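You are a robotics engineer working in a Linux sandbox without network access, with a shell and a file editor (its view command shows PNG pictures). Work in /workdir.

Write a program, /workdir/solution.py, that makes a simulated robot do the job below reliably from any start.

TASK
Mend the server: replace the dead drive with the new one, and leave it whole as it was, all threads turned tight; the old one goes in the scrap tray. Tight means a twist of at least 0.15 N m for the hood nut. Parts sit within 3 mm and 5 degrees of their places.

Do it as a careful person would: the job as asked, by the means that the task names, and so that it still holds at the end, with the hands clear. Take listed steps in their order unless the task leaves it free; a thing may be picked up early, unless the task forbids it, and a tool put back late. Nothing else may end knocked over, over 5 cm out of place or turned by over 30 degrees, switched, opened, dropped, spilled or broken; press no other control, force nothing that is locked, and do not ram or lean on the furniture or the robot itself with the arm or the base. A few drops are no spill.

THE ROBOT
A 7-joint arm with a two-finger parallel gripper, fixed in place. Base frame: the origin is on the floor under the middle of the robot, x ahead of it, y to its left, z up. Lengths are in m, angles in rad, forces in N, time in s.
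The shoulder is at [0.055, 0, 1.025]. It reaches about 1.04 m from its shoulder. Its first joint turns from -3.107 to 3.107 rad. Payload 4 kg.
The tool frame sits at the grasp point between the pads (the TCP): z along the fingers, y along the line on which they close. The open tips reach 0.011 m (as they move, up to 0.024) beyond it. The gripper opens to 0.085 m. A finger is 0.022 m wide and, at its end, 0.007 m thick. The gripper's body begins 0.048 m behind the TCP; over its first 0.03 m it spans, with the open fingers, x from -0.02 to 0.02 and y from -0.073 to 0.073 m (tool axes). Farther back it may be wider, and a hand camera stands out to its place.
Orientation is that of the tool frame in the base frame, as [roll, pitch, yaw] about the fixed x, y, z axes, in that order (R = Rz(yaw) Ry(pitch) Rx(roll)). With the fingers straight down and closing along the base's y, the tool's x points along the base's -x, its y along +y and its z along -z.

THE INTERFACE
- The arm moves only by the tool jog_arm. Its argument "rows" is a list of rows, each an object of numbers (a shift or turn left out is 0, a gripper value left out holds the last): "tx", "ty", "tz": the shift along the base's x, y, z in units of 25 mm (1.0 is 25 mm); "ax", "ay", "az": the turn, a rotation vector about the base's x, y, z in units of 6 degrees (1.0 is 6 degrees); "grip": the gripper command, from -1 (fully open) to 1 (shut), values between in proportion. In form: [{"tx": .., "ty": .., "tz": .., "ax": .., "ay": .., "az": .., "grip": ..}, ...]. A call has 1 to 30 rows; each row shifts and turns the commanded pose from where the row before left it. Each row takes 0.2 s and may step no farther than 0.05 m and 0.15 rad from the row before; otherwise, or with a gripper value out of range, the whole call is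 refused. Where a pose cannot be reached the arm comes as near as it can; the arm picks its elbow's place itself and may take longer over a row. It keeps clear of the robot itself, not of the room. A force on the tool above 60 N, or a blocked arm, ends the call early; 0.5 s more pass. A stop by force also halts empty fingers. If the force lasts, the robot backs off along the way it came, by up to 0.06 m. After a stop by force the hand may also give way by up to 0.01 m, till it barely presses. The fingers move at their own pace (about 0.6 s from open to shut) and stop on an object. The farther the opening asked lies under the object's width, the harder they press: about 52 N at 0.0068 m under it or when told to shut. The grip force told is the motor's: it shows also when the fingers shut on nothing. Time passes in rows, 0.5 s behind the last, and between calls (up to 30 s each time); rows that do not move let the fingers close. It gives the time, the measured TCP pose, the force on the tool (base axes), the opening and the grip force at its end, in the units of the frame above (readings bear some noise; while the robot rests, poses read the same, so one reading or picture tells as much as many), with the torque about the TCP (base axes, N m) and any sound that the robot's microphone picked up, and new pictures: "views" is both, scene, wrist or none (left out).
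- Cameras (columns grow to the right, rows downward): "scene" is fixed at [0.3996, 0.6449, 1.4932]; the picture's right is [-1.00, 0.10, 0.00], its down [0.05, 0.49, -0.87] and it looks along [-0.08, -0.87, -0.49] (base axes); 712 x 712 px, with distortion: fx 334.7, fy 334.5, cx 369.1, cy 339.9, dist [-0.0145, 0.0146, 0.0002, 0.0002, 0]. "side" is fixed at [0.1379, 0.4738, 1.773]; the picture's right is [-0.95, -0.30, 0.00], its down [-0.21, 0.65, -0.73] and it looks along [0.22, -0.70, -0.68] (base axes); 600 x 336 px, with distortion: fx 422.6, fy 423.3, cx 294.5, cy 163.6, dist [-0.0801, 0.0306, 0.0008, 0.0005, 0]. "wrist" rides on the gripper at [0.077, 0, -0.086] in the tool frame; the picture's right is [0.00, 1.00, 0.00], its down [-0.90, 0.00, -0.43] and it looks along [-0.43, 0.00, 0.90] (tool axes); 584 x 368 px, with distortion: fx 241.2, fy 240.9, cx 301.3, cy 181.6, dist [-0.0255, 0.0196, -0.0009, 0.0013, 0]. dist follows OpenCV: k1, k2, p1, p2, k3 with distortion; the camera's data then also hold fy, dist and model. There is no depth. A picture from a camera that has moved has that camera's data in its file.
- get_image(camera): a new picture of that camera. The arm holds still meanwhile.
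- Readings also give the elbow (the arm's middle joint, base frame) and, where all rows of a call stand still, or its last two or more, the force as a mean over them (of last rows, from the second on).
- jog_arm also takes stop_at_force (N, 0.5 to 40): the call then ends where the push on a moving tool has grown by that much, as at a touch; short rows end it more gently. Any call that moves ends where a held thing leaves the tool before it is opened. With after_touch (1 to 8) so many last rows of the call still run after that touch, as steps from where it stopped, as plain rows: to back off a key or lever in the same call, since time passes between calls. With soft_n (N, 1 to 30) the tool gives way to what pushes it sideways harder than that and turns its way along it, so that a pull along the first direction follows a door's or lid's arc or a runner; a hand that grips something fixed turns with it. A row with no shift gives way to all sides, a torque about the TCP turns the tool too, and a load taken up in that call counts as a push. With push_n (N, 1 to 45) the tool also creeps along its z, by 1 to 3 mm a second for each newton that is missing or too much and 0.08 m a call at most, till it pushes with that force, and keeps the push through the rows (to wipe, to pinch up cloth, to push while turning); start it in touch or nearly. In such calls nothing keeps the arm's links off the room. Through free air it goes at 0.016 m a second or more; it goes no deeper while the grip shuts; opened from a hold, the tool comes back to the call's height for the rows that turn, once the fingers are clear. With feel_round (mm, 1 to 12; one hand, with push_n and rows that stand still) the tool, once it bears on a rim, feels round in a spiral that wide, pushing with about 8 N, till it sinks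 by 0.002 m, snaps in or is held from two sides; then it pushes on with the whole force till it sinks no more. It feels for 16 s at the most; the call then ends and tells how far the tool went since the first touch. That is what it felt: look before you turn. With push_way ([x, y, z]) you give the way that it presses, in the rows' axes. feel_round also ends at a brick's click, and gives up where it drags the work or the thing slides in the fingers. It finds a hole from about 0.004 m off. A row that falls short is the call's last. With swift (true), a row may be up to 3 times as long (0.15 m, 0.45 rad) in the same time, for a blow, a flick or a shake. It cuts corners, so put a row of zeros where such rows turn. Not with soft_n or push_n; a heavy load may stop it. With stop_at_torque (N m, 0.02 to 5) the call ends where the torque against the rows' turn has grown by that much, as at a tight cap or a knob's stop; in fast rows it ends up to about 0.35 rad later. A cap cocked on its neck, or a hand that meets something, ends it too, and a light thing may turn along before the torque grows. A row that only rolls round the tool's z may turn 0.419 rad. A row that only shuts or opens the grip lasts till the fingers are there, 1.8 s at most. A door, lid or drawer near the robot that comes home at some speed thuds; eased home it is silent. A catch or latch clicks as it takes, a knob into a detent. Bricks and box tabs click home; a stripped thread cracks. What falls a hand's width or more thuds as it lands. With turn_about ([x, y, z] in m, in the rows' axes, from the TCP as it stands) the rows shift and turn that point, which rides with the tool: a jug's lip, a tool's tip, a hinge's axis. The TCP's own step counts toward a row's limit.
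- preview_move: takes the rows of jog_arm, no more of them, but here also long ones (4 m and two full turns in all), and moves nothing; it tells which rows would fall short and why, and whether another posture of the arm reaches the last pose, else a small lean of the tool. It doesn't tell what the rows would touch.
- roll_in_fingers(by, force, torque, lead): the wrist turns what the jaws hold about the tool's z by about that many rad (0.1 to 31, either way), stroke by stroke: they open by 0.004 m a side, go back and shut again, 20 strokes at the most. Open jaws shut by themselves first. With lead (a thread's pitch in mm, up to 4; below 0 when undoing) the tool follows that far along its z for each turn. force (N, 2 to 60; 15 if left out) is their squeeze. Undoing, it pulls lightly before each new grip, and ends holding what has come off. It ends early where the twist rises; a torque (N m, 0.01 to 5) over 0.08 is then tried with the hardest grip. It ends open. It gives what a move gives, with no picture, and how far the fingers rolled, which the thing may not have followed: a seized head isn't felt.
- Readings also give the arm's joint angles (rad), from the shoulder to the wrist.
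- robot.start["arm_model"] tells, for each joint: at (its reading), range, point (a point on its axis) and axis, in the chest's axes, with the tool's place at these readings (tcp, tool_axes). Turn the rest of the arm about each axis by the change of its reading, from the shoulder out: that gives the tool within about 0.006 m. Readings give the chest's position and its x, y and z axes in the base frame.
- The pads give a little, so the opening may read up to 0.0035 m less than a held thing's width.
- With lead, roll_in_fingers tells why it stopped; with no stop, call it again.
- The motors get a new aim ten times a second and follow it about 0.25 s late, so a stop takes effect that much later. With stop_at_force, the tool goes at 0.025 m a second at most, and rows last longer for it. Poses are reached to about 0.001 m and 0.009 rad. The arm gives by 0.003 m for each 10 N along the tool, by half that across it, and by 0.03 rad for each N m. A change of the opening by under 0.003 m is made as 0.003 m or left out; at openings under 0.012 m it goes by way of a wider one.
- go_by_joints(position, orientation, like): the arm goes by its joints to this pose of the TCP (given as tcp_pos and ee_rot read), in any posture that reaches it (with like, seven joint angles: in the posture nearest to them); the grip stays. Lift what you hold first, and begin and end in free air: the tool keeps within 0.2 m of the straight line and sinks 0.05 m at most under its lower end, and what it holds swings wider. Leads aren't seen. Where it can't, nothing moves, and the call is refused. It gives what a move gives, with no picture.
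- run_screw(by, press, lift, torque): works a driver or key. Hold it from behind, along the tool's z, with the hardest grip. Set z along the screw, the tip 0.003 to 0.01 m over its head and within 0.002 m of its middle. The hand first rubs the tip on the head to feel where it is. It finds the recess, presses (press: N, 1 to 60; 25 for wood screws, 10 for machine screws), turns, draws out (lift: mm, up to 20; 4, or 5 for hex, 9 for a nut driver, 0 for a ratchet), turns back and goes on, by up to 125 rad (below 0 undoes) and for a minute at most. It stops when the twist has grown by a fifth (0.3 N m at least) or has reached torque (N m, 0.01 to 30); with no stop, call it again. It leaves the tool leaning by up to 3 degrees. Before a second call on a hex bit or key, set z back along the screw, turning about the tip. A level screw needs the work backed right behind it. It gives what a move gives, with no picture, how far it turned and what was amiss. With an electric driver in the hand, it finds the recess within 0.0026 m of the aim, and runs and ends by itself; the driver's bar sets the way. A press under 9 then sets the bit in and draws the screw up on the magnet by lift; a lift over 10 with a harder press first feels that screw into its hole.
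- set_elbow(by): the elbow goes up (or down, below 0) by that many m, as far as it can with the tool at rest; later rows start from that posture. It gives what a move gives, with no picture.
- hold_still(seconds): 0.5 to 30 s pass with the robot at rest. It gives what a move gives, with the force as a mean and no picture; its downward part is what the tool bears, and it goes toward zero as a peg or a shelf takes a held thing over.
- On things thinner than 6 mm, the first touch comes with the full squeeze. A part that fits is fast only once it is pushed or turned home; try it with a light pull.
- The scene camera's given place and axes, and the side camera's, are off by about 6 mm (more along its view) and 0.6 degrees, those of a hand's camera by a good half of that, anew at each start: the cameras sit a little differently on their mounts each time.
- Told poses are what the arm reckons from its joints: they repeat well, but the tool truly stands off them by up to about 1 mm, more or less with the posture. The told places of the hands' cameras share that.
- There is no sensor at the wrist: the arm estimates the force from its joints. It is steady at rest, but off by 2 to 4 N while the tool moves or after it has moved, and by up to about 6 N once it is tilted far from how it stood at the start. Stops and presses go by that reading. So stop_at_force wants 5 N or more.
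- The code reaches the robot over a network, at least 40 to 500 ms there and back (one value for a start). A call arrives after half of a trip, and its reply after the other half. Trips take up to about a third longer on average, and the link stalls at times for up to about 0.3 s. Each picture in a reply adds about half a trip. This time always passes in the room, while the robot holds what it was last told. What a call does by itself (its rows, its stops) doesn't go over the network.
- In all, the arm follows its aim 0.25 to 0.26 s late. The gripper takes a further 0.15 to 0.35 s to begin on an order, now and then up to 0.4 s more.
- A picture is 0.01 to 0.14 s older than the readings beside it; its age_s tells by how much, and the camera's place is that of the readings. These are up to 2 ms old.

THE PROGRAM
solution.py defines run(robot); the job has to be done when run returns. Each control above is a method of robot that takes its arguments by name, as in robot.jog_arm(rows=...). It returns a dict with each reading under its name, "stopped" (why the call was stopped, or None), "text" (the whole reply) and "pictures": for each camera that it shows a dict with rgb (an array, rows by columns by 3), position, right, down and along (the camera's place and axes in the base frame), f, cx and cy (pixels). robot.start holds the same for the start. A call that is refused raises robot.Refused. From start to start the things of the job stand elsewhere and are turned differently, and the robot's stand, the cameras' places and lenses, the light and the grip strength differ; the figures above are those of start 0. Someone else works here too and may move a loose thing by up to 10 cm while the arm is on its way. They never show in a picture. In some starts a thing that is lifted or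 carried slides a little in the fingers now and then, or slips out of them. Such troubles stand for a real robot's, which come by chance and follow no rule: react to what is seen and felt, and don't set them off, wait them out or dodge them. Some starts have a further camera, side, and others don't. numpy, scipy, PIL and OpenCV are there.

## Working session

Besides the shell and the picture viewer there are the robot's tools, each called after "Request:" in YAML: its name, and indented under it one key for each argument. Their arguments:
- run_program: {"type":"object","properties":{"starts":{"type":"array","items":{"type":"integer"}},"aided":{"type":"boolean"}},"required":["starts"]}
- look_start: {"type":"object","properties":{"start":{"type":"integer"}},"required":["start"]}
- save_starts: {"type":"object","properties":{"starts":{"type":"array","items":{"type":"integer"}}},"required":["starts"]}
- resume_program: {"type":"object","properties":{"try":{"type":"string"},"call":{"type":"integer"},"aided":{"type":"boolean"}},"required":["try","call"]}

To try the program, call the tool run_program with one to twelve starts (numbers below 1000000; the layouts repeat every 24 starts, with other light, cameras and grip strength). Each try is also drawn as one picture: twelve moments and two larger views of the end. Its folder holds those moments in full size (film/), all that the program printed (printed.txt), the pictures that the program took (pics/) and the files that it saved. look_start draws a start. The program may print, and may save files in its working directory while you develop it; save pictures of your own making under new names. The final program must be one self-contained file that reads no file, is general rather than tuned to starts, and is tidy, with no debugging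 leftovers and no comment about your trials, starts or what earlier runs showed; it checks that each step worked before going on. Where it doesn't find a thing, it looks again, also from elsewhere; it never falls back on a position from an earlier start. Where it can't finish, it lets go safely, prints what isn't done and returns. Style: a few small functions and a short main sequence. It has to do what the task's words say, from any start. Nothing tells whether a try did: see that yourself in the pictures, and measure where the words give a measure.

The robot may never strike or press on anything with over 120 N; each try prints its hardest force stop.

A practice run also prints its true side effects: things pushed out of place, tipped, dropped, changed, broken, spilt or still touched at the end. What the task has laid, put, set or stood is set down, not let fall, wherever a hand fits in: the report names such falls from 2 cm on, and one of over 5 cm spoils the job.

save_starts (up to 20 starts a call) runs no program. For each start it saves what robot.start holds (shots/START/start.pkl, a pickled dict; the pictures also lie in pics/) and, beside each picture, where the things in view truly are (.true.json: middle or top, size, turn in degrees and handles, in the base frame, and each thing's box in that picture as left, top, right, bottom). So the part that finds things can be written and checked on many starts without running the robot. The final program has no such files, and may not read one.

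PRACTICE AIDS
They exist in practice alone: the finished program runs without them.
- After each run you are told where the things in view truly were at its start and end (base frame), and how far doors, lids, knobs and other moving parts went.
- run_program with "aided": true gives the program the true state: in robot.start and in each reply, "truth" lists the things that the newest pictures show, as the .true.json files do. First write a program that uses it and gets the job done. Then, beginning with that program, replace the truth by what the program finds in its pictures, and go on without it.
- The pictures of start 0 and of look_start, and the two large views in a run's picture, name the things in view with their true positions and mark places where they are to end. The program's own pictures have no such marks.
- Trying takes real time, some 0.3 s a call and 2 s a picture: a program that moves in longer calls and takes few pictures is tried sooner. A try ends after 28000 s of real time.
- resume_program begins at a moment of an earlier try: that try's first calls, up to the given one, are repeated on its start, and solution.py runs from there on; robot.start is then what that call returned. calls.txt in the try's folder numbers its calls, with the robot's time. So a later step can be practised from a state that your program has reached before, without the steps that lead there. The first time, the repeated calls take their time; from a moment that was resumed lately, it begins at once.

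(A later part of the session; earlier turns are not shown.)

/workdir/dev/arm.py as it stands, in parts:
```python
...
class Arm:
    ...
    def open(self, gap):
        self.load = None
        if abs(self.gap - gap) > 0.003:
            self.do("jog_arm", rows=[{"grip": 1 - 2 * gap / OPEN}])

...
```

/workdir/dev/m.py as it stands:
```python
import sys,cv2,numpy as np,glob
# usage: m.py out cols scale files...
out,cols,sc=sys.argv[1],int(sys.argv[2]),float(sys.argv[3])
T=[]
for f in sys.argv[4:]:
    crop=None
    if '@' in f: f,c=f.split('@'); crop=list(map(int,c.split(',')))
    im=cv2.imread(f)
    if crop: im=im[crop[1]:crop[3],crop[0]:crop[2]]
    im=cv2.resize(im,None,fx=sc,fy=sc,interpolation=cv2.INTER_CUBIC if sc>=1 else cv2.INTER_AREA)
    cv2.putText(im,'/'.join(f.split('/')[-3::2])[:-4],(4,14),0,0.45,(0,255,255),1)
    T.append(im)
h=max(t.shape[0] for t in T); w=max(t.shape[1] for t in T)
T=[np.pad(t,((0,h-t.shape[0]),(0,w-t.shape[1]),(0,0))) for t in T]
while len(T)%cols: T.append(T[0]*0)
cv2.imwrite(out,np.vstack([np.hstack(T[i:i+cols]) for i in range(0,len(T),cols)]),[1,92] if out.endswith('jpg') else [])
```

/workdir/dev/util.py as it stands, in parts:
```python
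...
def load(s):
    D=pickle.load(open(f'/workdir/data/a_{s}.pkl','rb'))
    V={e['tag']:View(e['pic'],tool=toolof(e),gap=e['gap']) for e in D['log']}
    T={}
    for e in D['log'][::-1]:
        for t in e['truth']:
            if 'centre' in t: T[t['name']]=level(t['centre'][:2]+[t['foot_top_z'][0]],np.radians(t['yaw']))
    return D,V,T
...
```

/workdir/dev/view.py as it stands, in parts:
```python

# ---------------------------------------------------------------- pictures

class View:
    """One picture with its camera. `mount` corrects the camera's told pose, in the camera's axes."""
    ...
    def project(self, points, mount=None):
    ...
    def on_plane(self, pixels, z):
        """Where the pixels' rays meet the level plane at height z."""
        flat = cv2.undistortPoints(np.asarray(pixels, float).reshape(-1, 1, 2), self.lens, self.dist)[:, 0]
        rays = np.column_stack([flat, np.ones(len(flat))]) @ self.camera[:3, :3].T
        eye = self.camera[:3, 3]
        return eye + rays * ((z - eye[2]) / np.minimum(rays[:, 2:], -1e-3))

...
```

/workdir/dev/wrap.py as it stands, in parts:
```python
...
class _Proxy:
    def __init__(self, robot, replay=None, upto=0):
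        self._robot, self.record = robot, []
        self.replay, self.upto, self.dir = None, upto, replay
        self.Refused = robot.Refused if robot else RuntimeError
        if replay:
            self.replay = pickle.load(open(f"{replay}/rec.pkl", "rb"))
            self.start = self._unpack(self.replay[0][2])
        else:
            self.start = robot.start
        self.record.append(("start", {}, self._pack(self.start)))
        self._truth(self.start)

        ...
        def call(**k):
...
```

```bash
cd /workdir && grep -n "" runs/011_start0/log.txt | sed -n '60,330p' | grep -v "get_image" | grep -v "jog_arm x1  " | cut -d: -f2- | sed 's/  */ /g' | cut -c1-215 | head -210
```

```text
 < find <0.4404,-0.4727,0.8224 y35.7 t0.000>
> take_nut_off -0.0640
 > find_server
 > find server _ <0.4404,-0.4727,0.7394 y-144.3 t0.000>
 < find <0.4403,-0.4729,0.8224 y35.6 t0.000>
 > map_bench
 #40 t86 jog_arm x8 p[0.3736, -0.3898, 1.1706] F[0.2, -2.0, -1.8] M[0.12, -0.06, -0.22] gap 0.0848 gf 0.1 q7 -0.127 
 #42 t89 jog_arm x10 p[0.531, -0.1679, 1.1684] F[-0.5, 0.5, -2.0] M[-0.07, -0.22, -0.11] gap 0.0848 gf 0.0 q7 -0.185 
 #44 t94 jog_arm x20 p[0.1225, -0.4968, 1.1702] F[-0.5, -0.2, -1.5] M[0.02, -0.06, -0.12] gap 0.0848 gf 0.0 q7 -0.077 
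 > over_stud -0.0640
 #46 t96 jog_arm grip=0.15 p[0.1229, -0.4968, 1.17] F[-0.6, -0.2, -1.6] M[0.01, -0.06, -0.12] gap 0.0364 gf 0.1 q7 -0.077 
 > line_up <0.4403,-0.4729,0.7394 y-144.4 t0.000> [(172, 6)] <-0.0640,0.0000,0.1575 y90.0 t0.000> 0.0350
 #47 t100 jog_arm x18 p[0.4925, -0.4349, 0.931] F[-0.2, -0.9, 0.5] M[0.25, -0.02, -0.07] gap 0.0364 gf 0.1 q7 -0.346 
 fit (<0.4405,-0.4731,0.7394 y-144.3 t0.000>,0.8030) 
 < line_up <0.4405,-0.4731,0.7394 y-144.3 t0.000>
 < over_stud <0.4925,-0.4358,0.8969 y-54.3 t0.000>
 > nut_height -0.0640
 best (<0.4925,-0.4358,0.8724 y-144.3 t0.000>,1.0000)
 < nut_height 0.0010
 #55 t109 jog_arm x12 stop_at_force=8 p[0.4923, -0.4362, 0.8957] F[0.9, -0.1, -0.6] M[0.02, 0.25, 0.05] gap 0.0364 gf 0.0 q7 -0.342 
 #61 t182 roll_in_fingers by=-12.0 lead=-0.8 force=25 p[0.4921, -0.4352, 0.898] F[0.2, -1.9, -1.1] M[0.37, 0.01, -0.1] gap 0.0328 gf 0.0 q7 2.15 fingers rolled: -12.008 | strokes: 6
 TRUTH hood nut1 [0.493, -0.435, 0.88] y-177.0 t0
 #67 t256 roll_in_fingers by=-12.0 lead=-0.8 force=25 p[0.4928, -0.4358, 0.8996] F[1.3, -0.5, 0.9] M[0.09, 0.28, -0.05] gap 0.0328 gf 0.1 q7 1.71 fingers rolled: -12.008 | strokes: 5
 TRUTH hood nut1 [0.493, -0.435, 0.881] y150.0 t0
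 #70 t329 roll_in_fingers by=-12.0 lead=-0.8 force=25 p[0.4926, -0.436, 0.9001] F[-0.5, -2.1, -0.5] M[0.39, 0.02, -0.1] gap 0.0323 gf 0.0 q7 1.225 fingers rolled: -12.008 | strokes: 5
 TRUTH hood nut1 [0.493, -0.435, 0.883] y118.0 t0
 #72 t351 roll_in_fingers by=-12.0 lead=-0.8 force=25 p[0.4914, -0.4351, 0.9061] F[1.0, -0.8, -0.5] M[0.08, 0.26, -0.03] gap 0.022 gf 51.9 q7 2.791 fingers rolled: -4.887 | strokes: 3 | stopped: it has come off its 
 TRUTH hood nut1 [0.493, -0.435, 0.889] y38.0 t0
 #73 t352 jog_arm grip=1.00 p[0.4914, -0.435, 0.9059] F[1.0, -0.8, -0.3] M[0.08, 0.26, -0.02] gap 0.022 gf 51.8 q7 2.791 
 #74 t353 hold_still seconds=0.5 p[0.4914, -0.435, 0.9059] F[0.9, -0.8, -0.4] M[0.06, 0.25, -0.02] gap 0.022 gf 52.3 q7 2.791 
 > lift 0.0200 8
 #75 t356 jog_arm x7 stop_at_force=8 p[0.4912, -0.4352, 0.9268] F[0.5, -2.2, -0.6] M[0.32, 0.02, -0.17] gap 0.022 gf 51.5 q7 2.8 
 TRUTH hood nut1 [0.492, -0.435, 0.91] y38.0 t0
 > park <0.4050,-0.3139,0.7394 y47.7 t0.000> (0.0120,0.0120) 0.0550 0.0360
 > free_spot <0.4050,-0.3139,0.7394 y47.7 t0.000> (0.0120,0.0120) 0.0550
 < free_spot <0.3900,-0.3150,0.7394 y47.7 t0.000>
 #76 t362 jog_arm x29 p[0.3906, -0.3151, 0.924] F[1.5, -2.3, -1.2] M[0.43, 0.22, -0.21] gap 0.022 gf 52.2 q7 1.494 
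 TRUTH hood nut1 [0.391, -0.315, 0.907] y-41.0 t1
 #77 t363 jog_arm x1 stop_at_force=12 p[0.3895, -0.3152, 0.9252] F[0.6, -1.7, -0.8] M[0.08, 0.17, -0.13] gap 0.022 gf 52.0 q7 1.497 
 TRUTH hood nut1 [0.39, -0.315, 0.908] y-42.0 t0
 TRUTH hood nut1 [0.39, -0.315, 0.908] y-41.0 t1
 #80 t371 jog_arm x30 stop_at_force=12 p[0.3897, -0.3145, 0.7797] F[-0.4, -0.9, -1.1] M[0.16, 0.08, 0.05] gap 0.022 gf 51.5 q7 1.438 
 TRUTH hood nut1 [0.39, -0.315, 0.763] y-42.0 t0
 > lower <0.3900,-0.3150,0.7394 y47.7 t0.000>
 TRUTH hood nut1 [0.391, -0.315, 0.76] y-42.0 t1
 TRUTH hood nut1 [0.391, -0.315, 0.76] y-41.0 t0
 TRUTH hood nut1 [0.39, -0.315, 0.76] y-42.0 t1
 TRUTH hood nut1 [0.39, -0.315, 0.76] y-41.0 t1
 TRUTH hood nut1 [0.391, -0.315, 0.76] y-42.0 t0
 #86 t379 jog_arm x11 stop_at_force=6 p[0.3907, -0.315, 0.7634] F[-0.6, -1.1, -1.0] M[0.13, -0.09, -0.17] gap 0.022 gf 52.2 q7 1.433 stopped in row 10: the force on the tool changed by as much as was asked; the comm
 TRUTH hood nut1 [0.391, -0.315, 0.747] y-42.0 t0
 < lower -0.0013
 > let_go 0.0360
 #87 t380 jog_arm grip=0.15 p[0.3907, -0.315, 0.7634] F[-0.8, -1.1, -1.2] M[0.11, -0.13, -0.16] gap 0.0364 gf 0.0 q7 1.433 
 TRUTH hood nut1 [0.391, -0.315, 0.746] y-42.0 t0
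 #88 t382 jog_arm x6 p[0.3907, -0.3153, 0.8042] F[0.2, -0.6, -0.4] M[0.06, 0.06, -0.21] gap 0.0364 gf 0.0 q7 1.447 
 < let_go <0.3906,-0.3149,0.7381 y47.5 t0.005>
 < park <0.3906,-0.3149,0.7394 y47.5 t0.000>
> take_nut_off 0.0640
 > find_server
 > find server _ <0.4405,-0.4731,0.7394 y-144.3 t0.000>
 #89 t383 jog_arm grip=-1.00 p[0.3899, -0.3151, 0.8033] F[-0.2, -1.2, -1.1] M[0.19, 0.05, -0.17] gap 0.0853 gf 0.0 q7 1.447 
 #90 t390 jog_arm x29 p[0.4136, -0.4404, 0.9563] F[0.2, -0.1, -2.0] M[-0.09, -0.02, -0.26] gap 0.0853 gf 0.0 q7 0.141 
 < find <0.4403,-0.4730,0.8224 y35.7 t0.000>
 > map_bench
 #92 t393 jog_arm x8 p[0.3732, -0.3894, 1.1694] F[-0.1, -0.8, -3.9] M[-0.11, -0.03, -0.2] gap 0.0853 gf 0.0 q7 0.054 
 #94 t396 jog_arm x10 p[0.5312, -0.1681, 1.1694] F[-0.1, -1.5, -1.2] M[0.1, -0.11, -0.02] gap 0.0853 gf 0.1 q7 0.012 
 #96 t401 jog_arm x20 p[0.1228, -0.496, 1.1697] F[2.4, -0.4, -1.5] M[-0.04, 0.28, -0.35] gap 0.0853 gf 0.0 q7 0.122 
 > over_stud 0.0640
 #98 t403 jog_arm grip=0.15 p[0.1231, -0.4959, 1.1698] F[2.2, -0.7, -1.4] M[0.01, 0.25, -0.33] gap 0.036 gf 0.0 q7 0.122 
 > line_up <0.4403,-0.4730,0.7394 y-144.3 t0.000> [(172, 6)] <0.0640,0.0000,0.1575 y90.0 t0.000> 0.0350
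 #99 t406 jog_arm x14 p[0.3888, -0.5103, 0.9311] F[0.9, -0.2, -1.8] M[0.02, 0.1, -0.05] gap 0.036 gf 0.0 q7 0.183 
 fit (<0.4402,-0.4730,0.7394 y-144.3 t0.000>,0.9726) 
 < line_up <0.4402,-0.4730,0.7394 y-144.3 t0.000>
 < over_stud <0.3883,-0.5104,0.8969 y-54.3 t0.000>
 > nut_height 0.0640
 best (<0.3883,-0.5104,0.8730 y-144.3 t0.000>,0.9583)
 < nut_height 0.0016
 #107 t416 jog_arm x12 stop_at_force=8 p[0.3885, -0.51, 0.8975] F[0.6, -0.9, -0.5] M[0.16, 0.01, -0.01] gap 0.036 gf 0.1 q7 0.19 
 #113 t489 roll_in_fingers by=-12.0 lead=-0.8 force=25 p[0.3883, -0.5102, 0.8975] F[-0.4, -2.3, -1.3] M[0.37, -0.05, -0.05] gap 0.0328 gf 0.0 q7 2.461 fingers rolled: -12.008 | strokes: 6
 TRUTH hood nut2 [0.389, -0.51, 0.88] y-176.0 t0
 #119 t564 roll_in_fingers by=-12.0 lead=-0.8 force=25 p[0.3881, -0.5109, 0.8991] F[0.6, -1.9, -1.8] M[0.28, 0.2, -0.17] gap 0.0328 gf 0.0 q7 1.953 fingers rolled: -12.008 | strokes: 5
 TRUTH hood nut2 [0.389, -0.51, 0.881] y151.0 t0
 #125 t638 roll_in_fingers by=-12.0 lead=-0.8 force=25 p[0.3887, -0.5105, 0.9007] F[0.0, -2.8, -0.2] M[0.47, 0.1, -0.11] gap 0.0328 gf 0.1 q7 1.442 fingers rolled: -12.008 | strokes: 5
 TRUTH hood nut2 [0.389, -0.51, 0.883] y118.0 t0
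 #131 t664 roll_in_fingers by=-12.0 lead=-0.8 force=25 p[0.3891, -0.5106, 0.9061] F[0.9, -2.5, -2.3] M[0.45, 0.14, -0.19] gap 0.022 gf 52.1 q7 2.843 fingers rolled: -4.712 | strokes: 3 | stopped: it has come off its
 TRUTH server case [0.441, -0.472, 0.811] y-144.0 t0; server hood [0.441, -0.472, 0.856] y-144.0 t0; hood nut2 [0.39, -0.509, 0.89] y27.0 t1
 #132 t665 jog_arm grip=1.00 p[0.389, -0.5105, 0.9058] F[1.1, -2.6, -2.2] M[0.46, 0.18, -0.2] gap 0.022 gf 51.7 q7 2.843 
 TRUTH hood nut2 [0.39, -0.509, 0.889] y27.0 t1
 #133 t666 hold_still seconds=0.5 p[0.389, -0.5106, 0.9058] F[0.8, -2.5, -2.5] M[0.46, 0.14, -0.2] gap 0.022 gf 51.4 q7 2.843 
 > lift 0.0200 8
 #134 t669 jog_arm x7 stop_at_force=8 p[0.3892, -0.5105, 0.9264] F[-1.5, -1.9, -1.3] M[0.33, -0.16, -0.21] gap 0.022 gf 51.4 q7 2.852 
 TRUTH hood nut2 [0.39, -0.509, 0.91] y27.0 t1
 > park <0.3007,-0.3887,0.7394 y31.8 t0.000> (0.0120,0.0120) 0.0550 0.0360
 > free_spot <0.3007,-0.3887,0.7394 y31.8 t0.000> (0.0120,0.0120) 0.0550
 < free_spot <0.3000,-0.3850,0.7394 y31.8 t0.000>
 #135 t676 jog_arm x30 p[0.2993, -0.3857, 0.9239] F[1.6, -1.7, -1.0] M[0.36, 0.3, -0.17] gap 0.022 gf 52.2 q7 1.51 
 TRUTH hood nut2 [0.301, -0.385, 0.907] y-58.0 t1
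 #136 t676 jog_arm x1 stop_at_force=12 p[0.3004, -0.3846, 0.9244] F[1.1, -0.9, -2.2] M[0.18, 0.24, -0.09] gap 0.022 gf 52.1 q7 1.504 
 TRUTH hood nut2 [0.302, -0.384, 0.907] y-58.0 t0
 #138 t678 jog_arm x2 p[0.3002, -0.3845, 0.9249] F[-0.4, -3.9, -3.1] M[0.56, 0.04, -0.06] gap 0.022 gf 52.5 q7 1.506 
 TRUTH hood nut2 [0.302, -0.384, 0.908] y-58.0 t1
 #139 t685 jog_arm x30 stop_at_force=12 p[0.2997, -0.3849, 0.7812] F[0.3, -1.3, -1.9] M[0.22, 0.02, -0.07] gap 0.022 gf 51.5 q7 1.473 
 TRUTH hood nut2 [0.301, -0.385, 0.764] y-58.0 t1
 > lower <0.3000,-0.3850,0.7394 y31.8 t0.000>
 TRUTH hood nut2 [0.302, -0.384, 0.759] y-59.0 t0
 TRUTH hood nut2 [0.302, -0.384, 0.76] y-58.0 t1
 TRUTH hood nut2 [0.302, -0.385, 0.759] y-59.0 t1
 TRUTH hood nut2 [0.302, -0.384, 0.76] y-58.0 t0
 #145 t693 jog_arm x11 stop_at_force=6 p[0.3002, -0.3849, 0.7636] F[0.9, 0.3, -1.8] M[0.03, 0.24, 0.0] gap 0.022 gf 51.7 q7 1.459 stopped in row 11: the force on the tool changed by as much as was asked; the command
 TRUTH hood nut2 [0.302, -0.384, 0.747] y-58.0 t0
 < lower -0.0010
 > let_go 0.0360
 #146 t694 jog_arm grip=0.15 p[0.3003, -0.385, 0.7636] F[0.9, 0.3, -2.0] M[0.03, 0.24, 0.0] gap 0.0364 gf 0.0 q7 1.459 
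 TRUTH hood nut2 [0.302, -0.385, 0.746] y-58.0 t0
 #147 t696 jog_arm x5 p[0.3008, -0.3844, 0.8039] F[1.1, -0.5, -1.5] M[0.09, 0.07, -0.2] gap 0.0364 gf 0.0 q7 1.466 
 < let_go <0.3000,-0.3851,0.7384 y32.0 t0.007>
 < park <0.3000,-0.3851,0.7394 y32.0 t0.000>
> take_hood_off
 > find_server
 > find server _ <0.4402,-0.4730,0.7394 y-144.3 t0.000>
 #148 t698 jog_arm grip=-1.00 p[0.3007, -0.3844, 0.8036] F[1.1, -0.6, -1.4] M[0.13, 0.08, -0.2] gap 0.0853 gf 0.1 q7 1.466 
 #149 t704 jog_arm x28 p[0.4133, -0.441, 0.956] F[-0.4, -0.7, -1.0] M[0.11, -0.05, -0.17] gap 0.0853 gf 0.1 q7 0.131 
 < find <0.4399,-0.4728,0.8224 y35.6 t0.000>
 > map_bench
 #151 t707 jog_arm x8 p[0.3725, -0.3885, 1.1696] F[0.0, -0.4, -2.8] M[-0.04, -0.1, -0.34] gap 0.0853 gf 0.1 q7 0.051 
 #153 t710 jog_arm x10 p[0.5311, -0.1685, 1.1694] F[1.5, -1.3, -0.6] M[0.13, 0.12, -0.2] gap 0.0853 gf 0.0 q7 0.014 
 #155 t715 jog_arm x20 p[0.1227, -0.4963, 1.1692] F[-1.2, -1.0, -1.4] M[0.06, -0.29, -0.25] gap 0.0853 gf 0.0 q7 0.12 
 > take_hood <0.4399,-0.4728,0.8224 y-144.4 t0.000>
 #157 t717 jog_arm grip=0.06 p[0.1228, -0.4963, 1.1694] F[-1.3, -1.0, -1.4] M[0.06, -0.31, -0.24] gap 0.0405 gf 0.0 q7 0.12 
 > take <0.4399,-0.4728,0.8224 y-144.4 t0.000> [(172, 6)] <0.0000,0.0000,0.0745 y180.0 t0.000> 0.0350 [(8, 3)] 0.0140
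 > line_up <0.4399,-0.4728,0.8224 y-144.4 t0.000> [(172, 6)] <0.0000,0.0000,0.0745 y180.0 t0.000> 0.0350
 #158 t723 jog_arm x28 p[0.4397, -0.4732, 0.9315] F[0.7, -2.2, -3.4] M[0.33, 0.09, 0.0] gap 0.0405 gf 0.1 q7 1.511 
 fit (<0.4400,-0.4731,0.8224 y-144.3 t0.000>,0.9661) 
 < line_up <0.4400,-0.4731,0.8224 y-144.3 t0.000>
 #165 t732 jog_arm x12 stop_at_force=8 p[0.4395, -0.4745, 0.8978] F[0.7, -2.1, 0.2] M[0.3, 0.19, -0.07] gap 0.0405 gf 0.2 q7 1.508 
 #171 t738 jog_arm grip=1.00 p[0.4396, -0.4736, 0.8966] F[0.8, -2.3, -0.6] M[0.4, 0.14, -0.08] gap 0.014 gf 51.5 q7 1.52 
 TRUTH server hood [0.441, -0.473, 0.856] y-144.0 t0
 #172 t739 hold_still seconds=0.5 p[0.4396, -0.4736, 0.8966] F[0.8, -2.5, -0.4] M[0.4, 0.15, -0.09] gap 0.014 gf 52.0 q7 1.518 
 < take <0.4400,-0.4731,0.8224 y-144.3 t0.000>
 < take_hood <0.4400,-0.4731,0.8224 y-144.3 t0.000>
 > lift 0.0690 12
 #173 t745 jog_arm x23 stop_at_force=12 p[0.4402, -0.4732, 0.9661] F[0.1, -1.1, -3.5] M[0.2, 0.09, -0.13] gap 0.014 gf 51.4 q7 1.518 
 TRUTH server hood [0.441, -0.472, 0.926] y-144.0 t0
 > park <0.4399,-0.4728,0.7394 y-144.4 t0.000> (0.0800,0.0500) 0.0400 0.0400
 > free_spot <0.4399,-0.4728,0.7394 y-144.4 t0.000> (0.0800,0.0500) 0.0400
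 < free_spot <0.2000,-0.4600,0.7394 y-144.4 t0.000>
 #174 t749 jog_arm x18 p[0.1998, -0.4608, 0.9734] F[0.2, -3.1, -3.6] M[0.49, 0.13, -0.09] gap 0.014 gf 51.7 q7 1.899 
 TRUTH server hood [0.201, -0.46, 0.933] y-144.0 t0
 #176 t751 jog_arm x2 p[0.1997, -0.4607, 0.9736] F[0.6, -1.4, -3.7] M[0.19, 0.03, -0.13] gap 0.014 gf 51.4 q7 1.901 
 TRUTH server hood [0.201, -0.46, 0.933] y-145.0 t0
 #177 t757 jog_arm x30 stop_at_force=12 p[0.1991, -0.4602, 0.83] F[-1.0, -0.3, -3.7] M[0.07, 0.01, -0.11] gap 0.014 gf 51.5 q7 1.895 
 TRUTH server hood [0.2, -0.46, 0.789] y-144.0 t0; hardware tray [0.208, -0.725, 0.49] y-135.0 t0
 > lower <0.2000,-0.4600,0.7394 y-144.4 t0.000>
 TRUTH server hood [0.201, -0.46, 0.785] y-144.0 t0
 TRUTH server hood [0.202, -0.46, 0.785] y-144.0 t0
 TRUTH server hood [0.201, -0.46, 0.785] y-144.0 t0
 #183 t764 jog_arm x11 stop_at_force=6 p[0.1992, -0.4606, 0.8146] F[0.4, -1.1, -3.4] M[0.27, 0.07, -0.09] gap 0.014 gf 52.3 q7 1.902 stopped in row 8: the force on the tool changed by as much as was asked; the comma
 TRUTH server hood [0.201, -0.46, 0.774] y-144.0 t0
 < lower 0.0010
 > let_go 0.0400
 #184 t766 jog_arm grip=0.06 p[0.1994, -0.4608, 0.815] F[0.3, -0.2, -2.2] M[0.05, 0.05, -0.17] gap 0.04 gf 0.2 q7 1.902 
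 TRUTH server hood [0.201, -0.461, 0.774] y-144.0 t0
 #185 t768 jog_arm x6 p[0.1999, -0.4609, 0.8549] F[1.8, -0.2, -1.0] M[0.07, 0.4, -0.07] gap 0.04 gf 0.0 q7 1.895 
 < let_go <0.1998,-0.4602,0.7404 y-144.2 t0.002>
 < park <0.1998,-0.4602,0.7394 y-144.2 t0.000>
> scrap_dead_drive
 > find scrap tray _
 #186 t769 jog_arm grip=-1.00 p[0.1996, -0.4609, 0.8546] F[1.5, 0.0, -1.0] M[0.05, 0.34, -0.09] gap 0.0853 gf 0.0 q7 1.894 
 #187 t776 jog_arm x30 p[0.368, -0.3921, 1.1627] F[-0.3, -0.9, -2.0] M[0.01, -0.09, -0.25] gap 0.0853 gf 0.0 q7 0.096 
 #188 t778 jog_arm x3 p[0.3731, -0.3891, 1.1695] F[0.1, -2.0, -0.7] M[0.13, -0.06, -0.26] gap 0.0853 gf 0.1 q7 0.047 
 TRUTH server drive [0.47, -0.451, 0.81] y-144.0 t0; server drive [0.451, -0.465, 0.81] y-144.0 t0; server drive [0.412, -0.494, 0.81] y-144.0 t0; dead drive [0.431, -0.48, 0.81] y-144.0 t0
 #190 t781 jog_arm x11 p[0.5308, -0.2699, 0.9554] F[0.0, -1.1, -0.5] M[0.02, -0.06, -0.02] gap 0.0853 gf 0.1 q7 0.023 
 TRUTH server drive [0.47, -0.451, 0.81] y-144.0 t0; server drive [0.451, -0.465, 0.81] y-144.0 t0; server drive [0.412, -0.494, 0.81] y-144.0 t0
 TRUTH server drive [0.47, -0.451, 0.81] y-144.0 t0; server drive [0.451, -0.465, 0.81] y-144.0 t0; server drive [0.412, -0.494, 0.81] y-144.0 t0
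 best (<0.5706,-0.2891,0.7394 y44.6 t0.000>,0.9537)
 < find <0.5706,-0.2891,0.7394 y44.6 t0.000>
 > find_case
```

```bash
cd /workdir && python3 dev/m.py pics/a.jpg 3 0.8 runs/011_start14/pics/000_scene.png runs/011_start14/pics/000_side.png $(ls runs/011_start14/film/* | tail -2) runs/011_start17/pics/023_wrist.png runs/011_start17/pics/052_wrist.png; ls runs/011_start14/film
```

```text
00_0s.png
01_0s.png
02_0s.png
03_6s.png
04_6s.png
05_6s.png
06_6s.png
07_6s.png
08_6s.png
09_10s.png
10_10s.png
11_10s.png[ WARN:0@0.047] global loadsave.cpp:275 findDecoder imread_('runs/011_start17/pics/023_wrist.png'): can't open/read file: check file path/integrity
Traceback (most recent call last):
  File "/workdir/dev/m.py", line 10, in <module>
    im=cv2.resize(im,None,fx=sc,fy=sc,interpolation=cv2.INTER_CUBIC if sc>=1 else cv2.INTER_AREA)
cv2.error: OpenCV(4.12.0) /io/opencv/modules/imgproc/src/resize.cpp:4208: error: (-215:Assertion failed) !ssize.empty() in function 'resize'
```

View /workdir/pics/a.jpg

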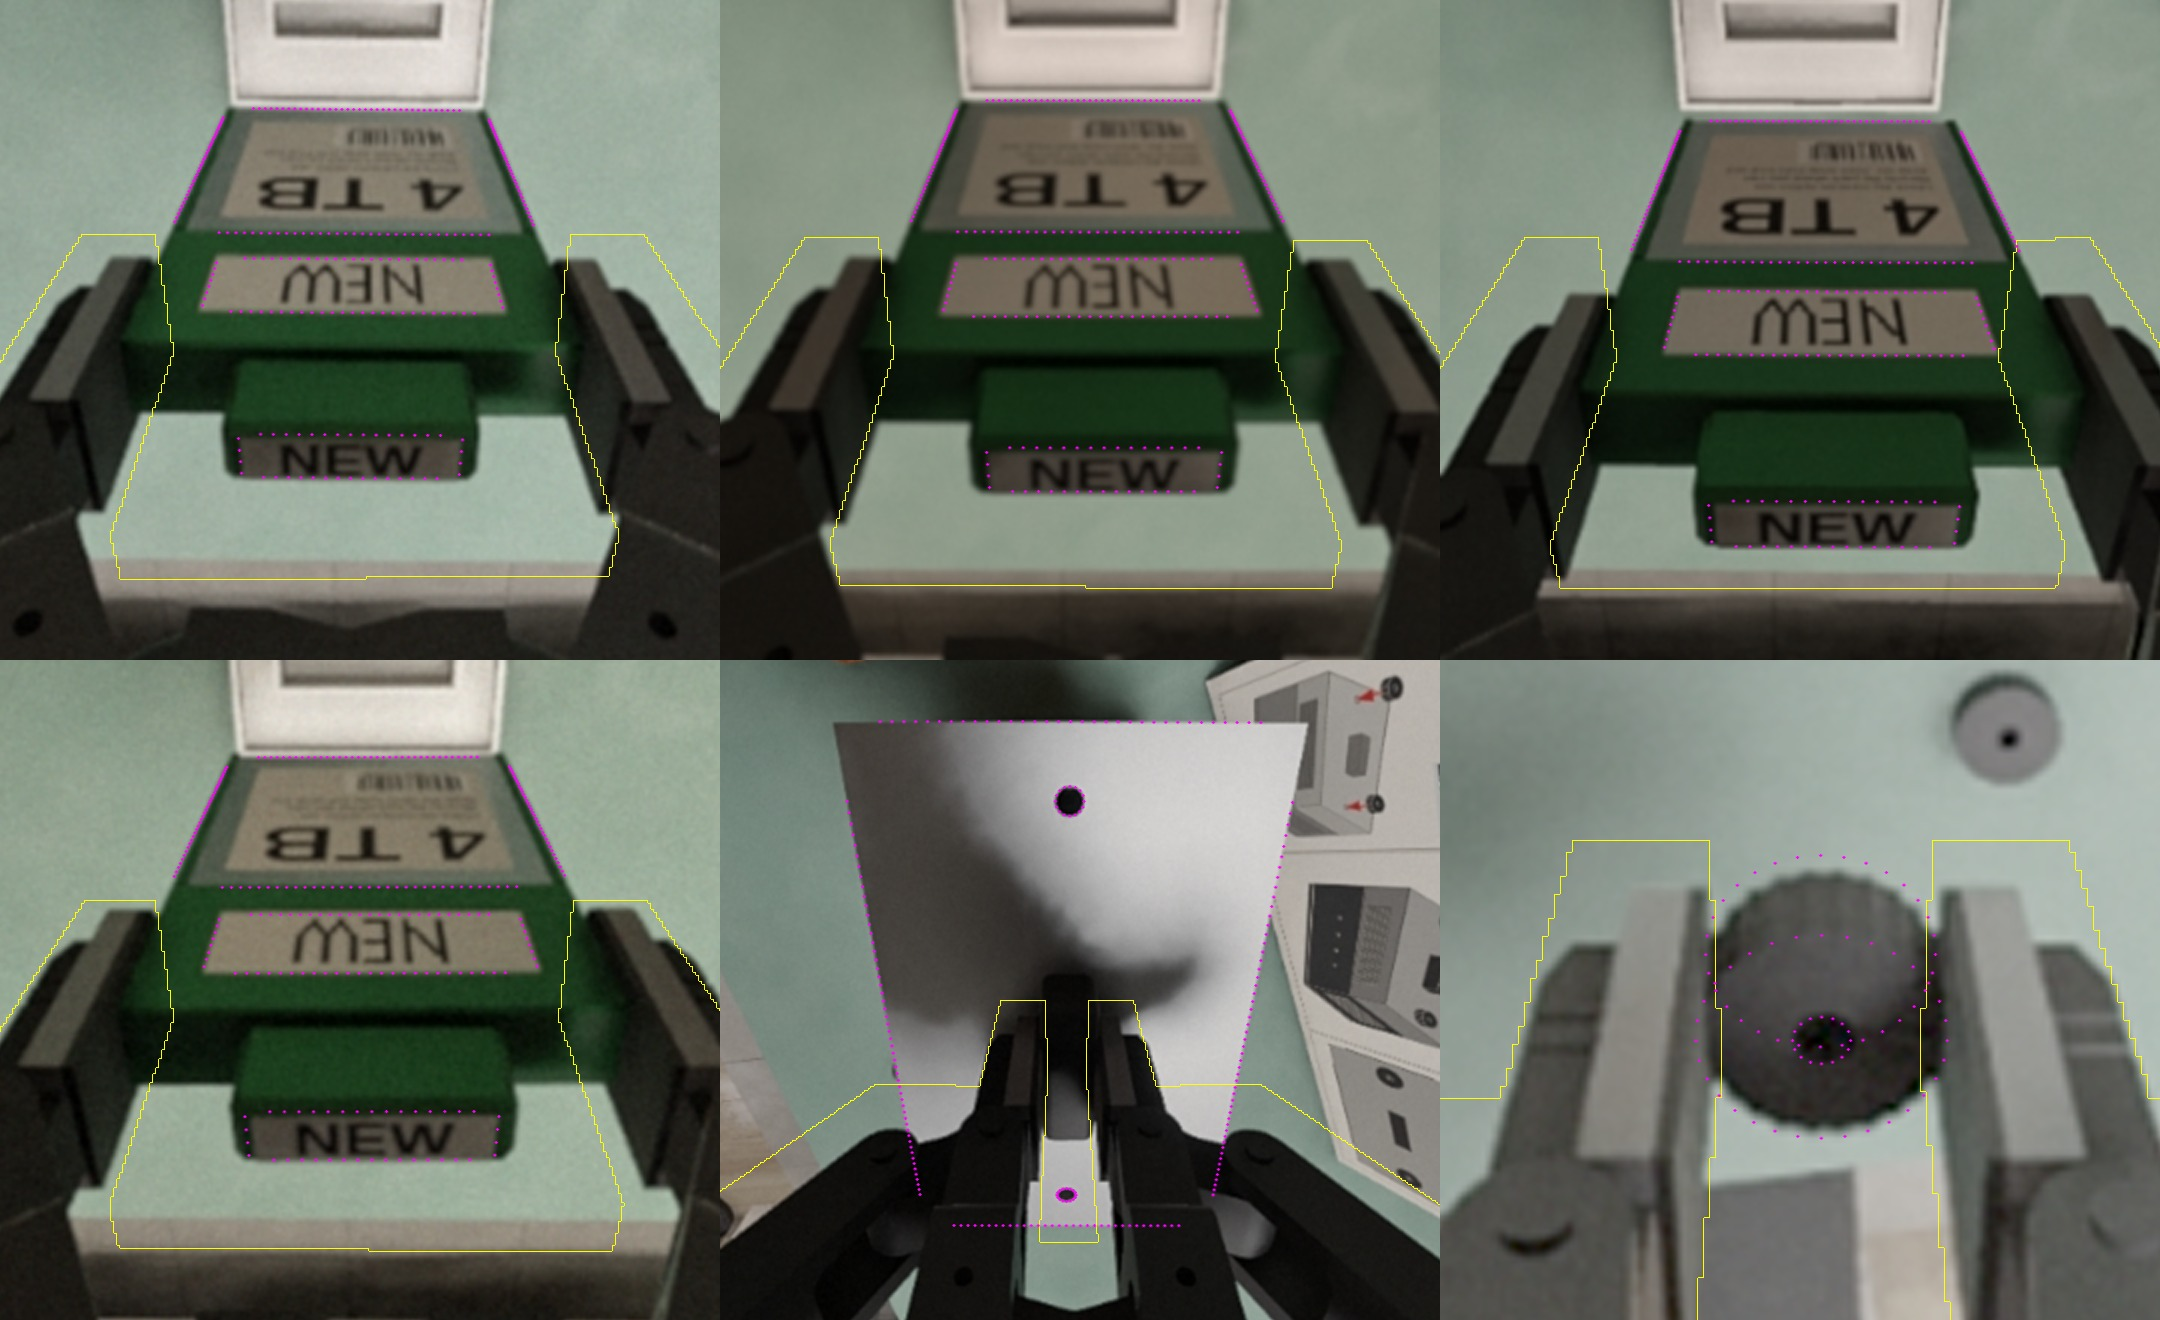

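```bash
cd /workdir && cat > dev/p.py <<'E'
import sys,cv2,numpy as np,pickle,glob
# p.py cols scale run:call[:cam][@crop] | file
cols,sc=int(sys.argv[1]),float(sys.argv[2]); T=[]; R={}
for f in sys.argv[3:]:
    crop=None; lab=f
    if '@' in f: f,c=f.split('@'); crop=list(map(int,c.split(',')))
    if ':' in f:
        a=f.split(':'); run=a[0] if '/' in a[0] else 'runs/'+a[0].replace('_','_start')
        if run not in R: R[run]=pickle.load(open(run+'/rec.pkl','rb'))
        im=cv2.imdecode(R[run][int(a[1])][2]['pictures'][a[2] if len(a)>2 else 'wrist']['rgb'],1)[:,:,::-1].copy()
    else: im=cv2.imread(f)
    if crop: im=im[crop[1]:crop[3],crop[0]:crop[2]]
    im=cv2.resize(im,None,fx=sc,fy=sc,interpolation=cv2.INTER_CUBIC if sc>=1 else cv2.INTER_AREA)
    cv2.putText(im,lab.split('@')[0][-28:],(4,14),0,0.45,(0,255,255),1); T.append(im)
h=max(t.shape[0] for t in T); w=max(t.shape[1] for t in T)
T=[np.pad(t,((0,h-t.shape[0]),(0,w-t.shape[1]),(0,0))) for t in T]
while len(T)%cols: T.append(T[0]*0)
cv2.imwrite('/workdir/pics/a.jpg',np.vstack([np.hstack(T[i:i+cols]) for i in range(0,len(T),cols)]),[1,90])
E
rm pics/a.jpg; python3 dev/p.py 3 0.8 011_14:0:scene runs/011_start14/film/11_10s.png 011_14:4 011_17:23 011_17:52 011_0:238; cat runs/011_start14/calls.txt; head -8 runs/011_start14/log.txt | cut -c1-300; python3 - <<'E'
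import pickle,numpy as np
for s in range(24):
    S=pickle.load(open(f'/workdir/shots/{s}/start.pkl','rb')); print(s,np.round(S['pictures']['scene']['position'],2),np.round(S['pictures']['side']['position'],2),end=' | ' if s%2==0 else '\n')
E
```

```text
1 3.1 s jog_arm
2 3.2 s get_image
3 6.0 s jog_arm
4 6.1 s get_image
5 8.8 s jog_arm
6 8.9 s get_image
7 10.1 s jog_arm
   TRUTH server case [0.421, 0.535, 0.811] y0.0 t0; server hood [0.421, 0.535, 0.856] y0.0 t0; new drive [0.631, 0.556, 0.801] y0.0 t0; hood nut1 [0.357, 0.535, 0.878] y0.0 t0; hood nut2 [0.485, 0.535, 0.878] y0.0 t0
> survey
  #1 t3 jog_arm x24  p[0.062, 0.4132, 1.1483] F[0.6, -1.3, -0.5] M[0.18, 0.11, -0.02] gap 0.0851 gf 0.0 q7 0.819 out of reach, approached as far as the arm can: row 12 (row 12: the arm would meet the robot's body; short by 0.008 m and 0.07 rad)
     TRUTH scrap tray [0.181, 0.564, 0.757] y0.0 t0
  #2 get_image camera=wrist
  > spot_server _
  < spot_server (<0.4191,0.5369,0.8175 y0.5 t0.000>,0.9242)
  #3 t6 jog_arm x18  p[0.0651, 0.4145, 1.1493] F[0.0, -0.2, -0.6] M[-0.17, 0.06, 0.09] gap 0.0851 gf 0.0 q7 0.813 out of reach, approached as far as the arm can: row 2 (row 2: the arm would meet the robot's body; short by 0.006 m and 0.035 rad)
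0 [0.4  0.64 1.49] [0.14 0.47 1.77] | 1 [ 0.05 -0.5   1.49] [-0.39 -0.69  1.85]
2 [0.4  0.5  1.33] [0.53 0.2  1.49] | 3 [ 0.05 -0.65  1.49] [-0.14 -0.73  1.41]
4 [ 0.22 -0.65  1.49] [-0.27 -0.32  1.59] | 5 [ 0.22 -0.5   1.33] [-0.1  -0.5   1.57]
6 [ 0.05 -0.5   1.33] [-0.58 -0.53  1.59] | 7 [ 0.05 -0.65  1.49] [-0.27 -0.75  1.41]
8 [ 0.22 -0.65  1.49] [-0.24 -0.13  1.45] | 9 [0.22 0.49 1.33] [-0.14 -0.1   1.5 ]
10 [ 0.22 -0.5   1.49] [-0.33 -0.23  1.42] | 11 [ 0.05 -0.65  1.49] [ 0.75 -0.28  1.48]
12 [ 0.05 -0.5   1.49] [-0.26 -0.69  1.37] | 13 [ 0.22 -0.5   1.49] [ 0.49 -0.03  1.48]
14 [0.4  0.65 1.49] [1.07 0.01 1.76] | 15 [0.4  0.5  1.49] [0.39 0.04 1.6 ]
16 [0.4  0.49 1.33] [-0.12 -0.58  1.54] | 17 [ 0.05 -0.65  1.49] [ 0.77 -0.3   1.52]
18 [ 0.22 -0.65  1.49] [ 1.12 -0.01  1.52] | 19 [ 0.05 -0.65  1.33] [-0.31 -0.06  1.38]
20 [ 0.22 -0.65  1.49] [ 0.67 -0.09  1.49] | 21 [ 0.05 -0.5   1.33] [0.76 0.3  1.79]
22 [ 0.05 -0.5   1.33] [-0.15 -0.73  1.43] | 23 [0.4  0.5  1.49] [0.68 0.15 1.48]
```

View /workdir/pics/a.jpg

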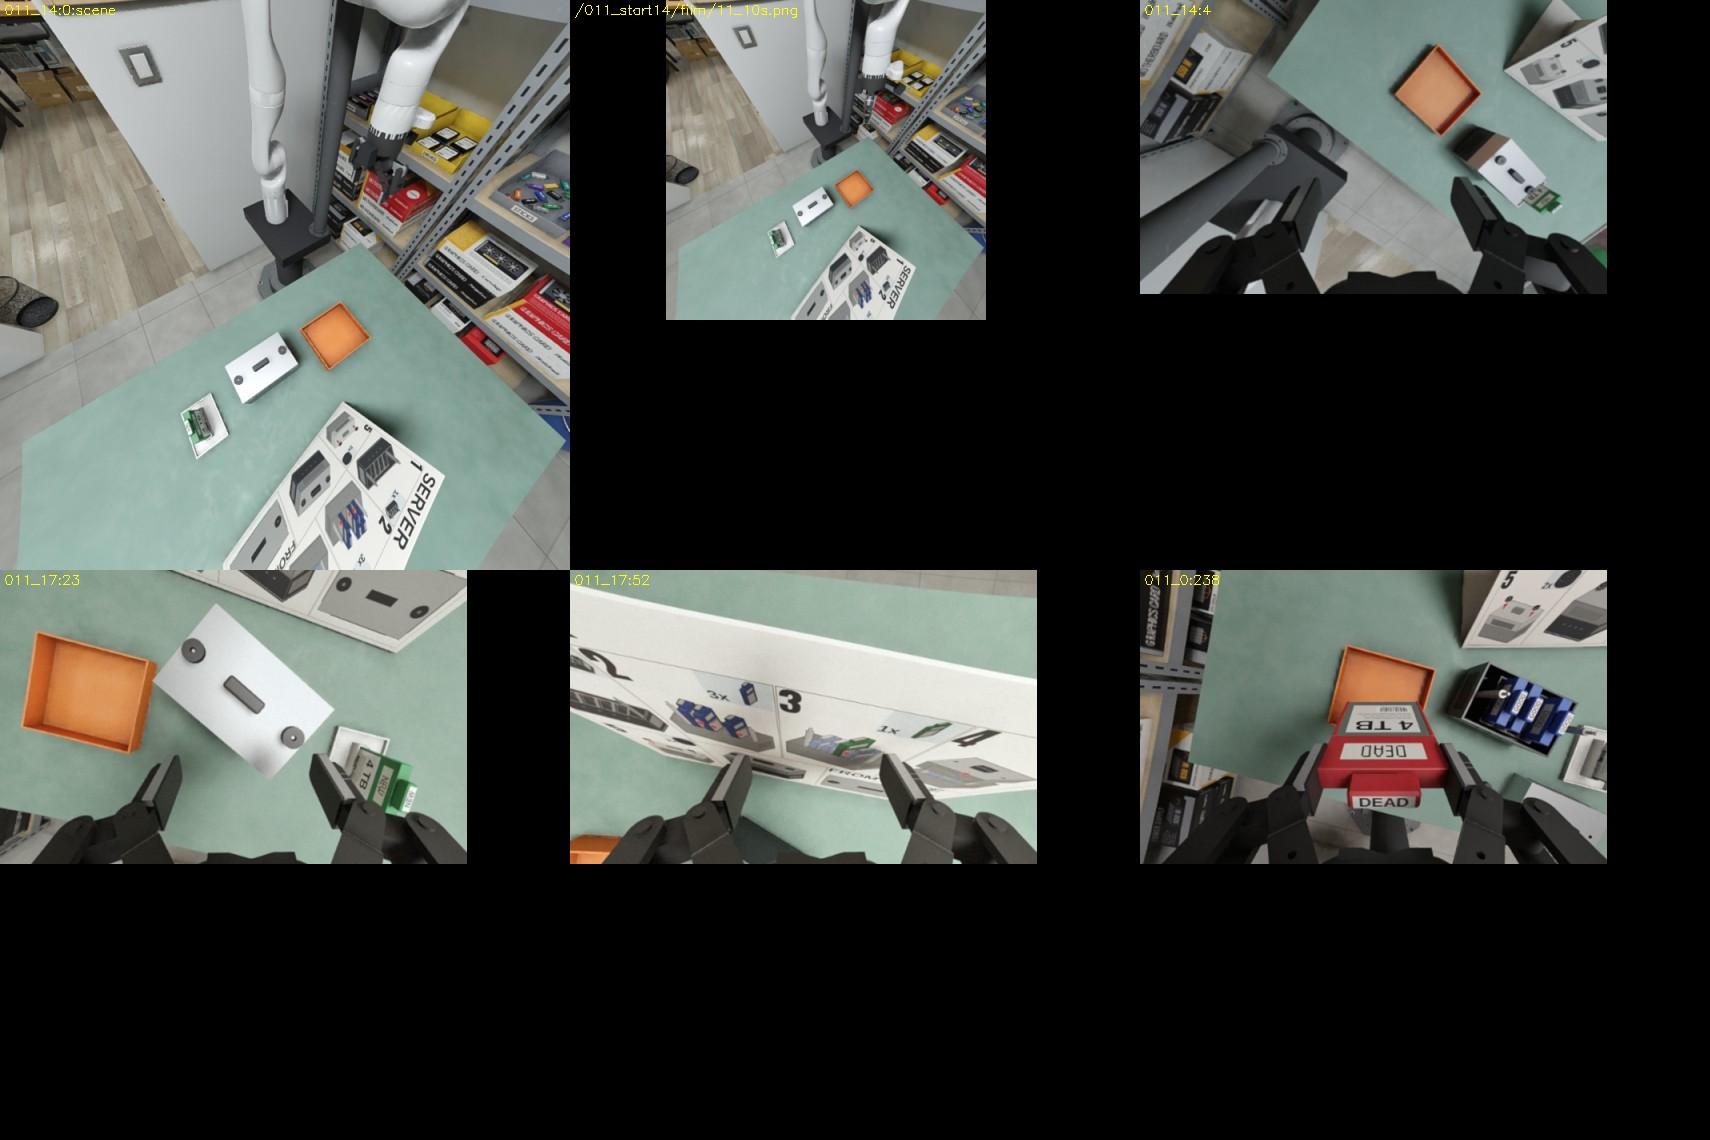

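```bash
cd /workdir && cat > dev/t9.py <<'E'
exec(open('/workdir/dev/util.py').read())
R=pickle.load(open('runs/011_start14/rec.pkl','rb'))
def V(i,c):
    p=dict(R[i][2]['pictures'][c]); p['rgb']=cv2.imdecode(p['rgb'],1); return View(p)
a=V(0,'scene'); b=V(4,'wrist')
for z in (0.6,0.65,0.7,0.75,0.8):
    print(z,a.on_plane([(320/0.8,231/0.8)],z).round(3),b.on_plane([((1272-1140)/0.8,150/0.8)],z).round(3))
for z in (1.0,1.2,1.4): print(z,a.project([(0.06,0.25,z),(0.0,0.25,z),(0.1,0.2,z)]).round(0).tolist())
for i in (0,1,3,5,7): r=R[i][2]; print(r['joint angles'],r['elbow'],r['tcp_pos'])
D=pickle.load(open('data/a_14.pkl','rb'))
for e in D['log']: print(e['tag'],e['q'],e['tcp_pos'])
E
python3 dev/t9.py; python3 dev/p.py 2 1 011_14:0:scene 011_14:0:side
```

```text
0.6 [[-0.127  0.09   0.6  ]] [[-0.065  0.09   0.6  ]]
0.65 [[-0.097  0.122  0.65 ]] [[-0.059  0.119  0.65 ]]
0.7 [[-0.068  0.153  0.7  ]] [[-0.053  0.147  0.7  ]]
0.75 [[-0.038  0.184  0.75 ]] [[-0.047  0.176  0.75 ]]
0.8 [[-0.009  0.215  0.8  ]] [[-0.041  0.204  0.8  ]]
1.0 [[394.0, 256.0], [413.0, 247.0], [369.0, 251.0]]
1.2 [[402.0, 173.0], [427.0, 163.0], [368.0, 167.0]]
1.4 [[419.0, 0.0], [457.0, -8.0], [368.0, -4.0]]
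[1.71, 0.164, -0.042, 1.435, 0.007, 1.546, 1.389] [0.056, 0.068, 1.4399] [-0.0075, 0.3757, 1.1224]
[1.927, 0.119, 0.426, 1.424, -0.058, 1.454, 0.819] [0.0469, 0.051, 1.4419] [0.062, 0.4132, 1.1483]
[1.918, 0.119, 0.429, 1.422, -0.065, 1.452, 0.813] [0.0478, 0.051, 1.4419] [0.0651, 0.4145, 1.1493]
[1.993, 0.117, 0.524, 1.429, -0.068, 1.443, 0.808] [0.0438, 0.051, 1.442] [0.0692, 0.4154, 1.1492]
[1.986, 0.127, 0.522, 1.417, -0.075, 1.44, 0.764] [0.0429, 0.0542, 1.4419] [0.0693, 0.4209, 1.1505]
over_tray [1.7, 0.164, -0.044, 1.433, 0.003, 1.543, 1.361] [-0.0055, 0.3773, 1.1227]
over_server [1.731, 0.147, 0.077, 1.443, -0.024, 1.525, 1.319] [0.0181, 0.3822, 1.1259]
c0 [1.1, 0.937, 0.55, 0.496, -0.443, 1.77, 0.726] [0.421, 0.5344, 1.0201]
c1 [1.171, 0.948, 0.754, 0.597, -0.593, 1.721, -0.77] [0.4208, 0.5344, 1.0006]
c2 [1.201, 0.995, 0.766, 0.759, -0.618, 1.552, -0.7] [0.4312, 0.5352, 0.9307]
c3 [1.134, 0.881, 0.459, 0.911, -0.354, 1.414, 0.798] [0.4208, 0.5143, 0.9295]
c4 [1.044, 0.897, 0.147, 0.833, -0.112, 1.421, 2.211] [0.4103, 0.5346, 0.9284]
c5 [1.014, 0.909, 0.136, 0.576, -0.105, 1.66, 2.204] [0.4204, 0.5355, 0.9998]
nut [0.988, 1.072, 0.421, 0.511, -0.368, 1.597, 0.778] [0.4855, 0.5341, 0.9197]
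touch [0.998, 1.077, 0.412, 0.586, -0.363, 1.52, 0.792] [0.4852, 0.5338, 0.8944]
d0 [0.902, 1.171, 0.429, 0.047, -0.422, 1.923, 0.745] [0.4895, 0.5341, 0.9834]
d1 [0.894, 1.187, 0.428, 0.023, -0.422, 1.927, 0.799] [0.4939, 0.5341, 0.9797]
d2 [0.873, 1.229, 0.735, 0.023, -0.728, 1.876, 1.115] [0.5175, 0.5342, 0.9497]
d3 [0.873, 1.223, 0.75, 0.037, -0.74, 1.866, 1.176] [0.5213, 0.5332, 0.9497]
```

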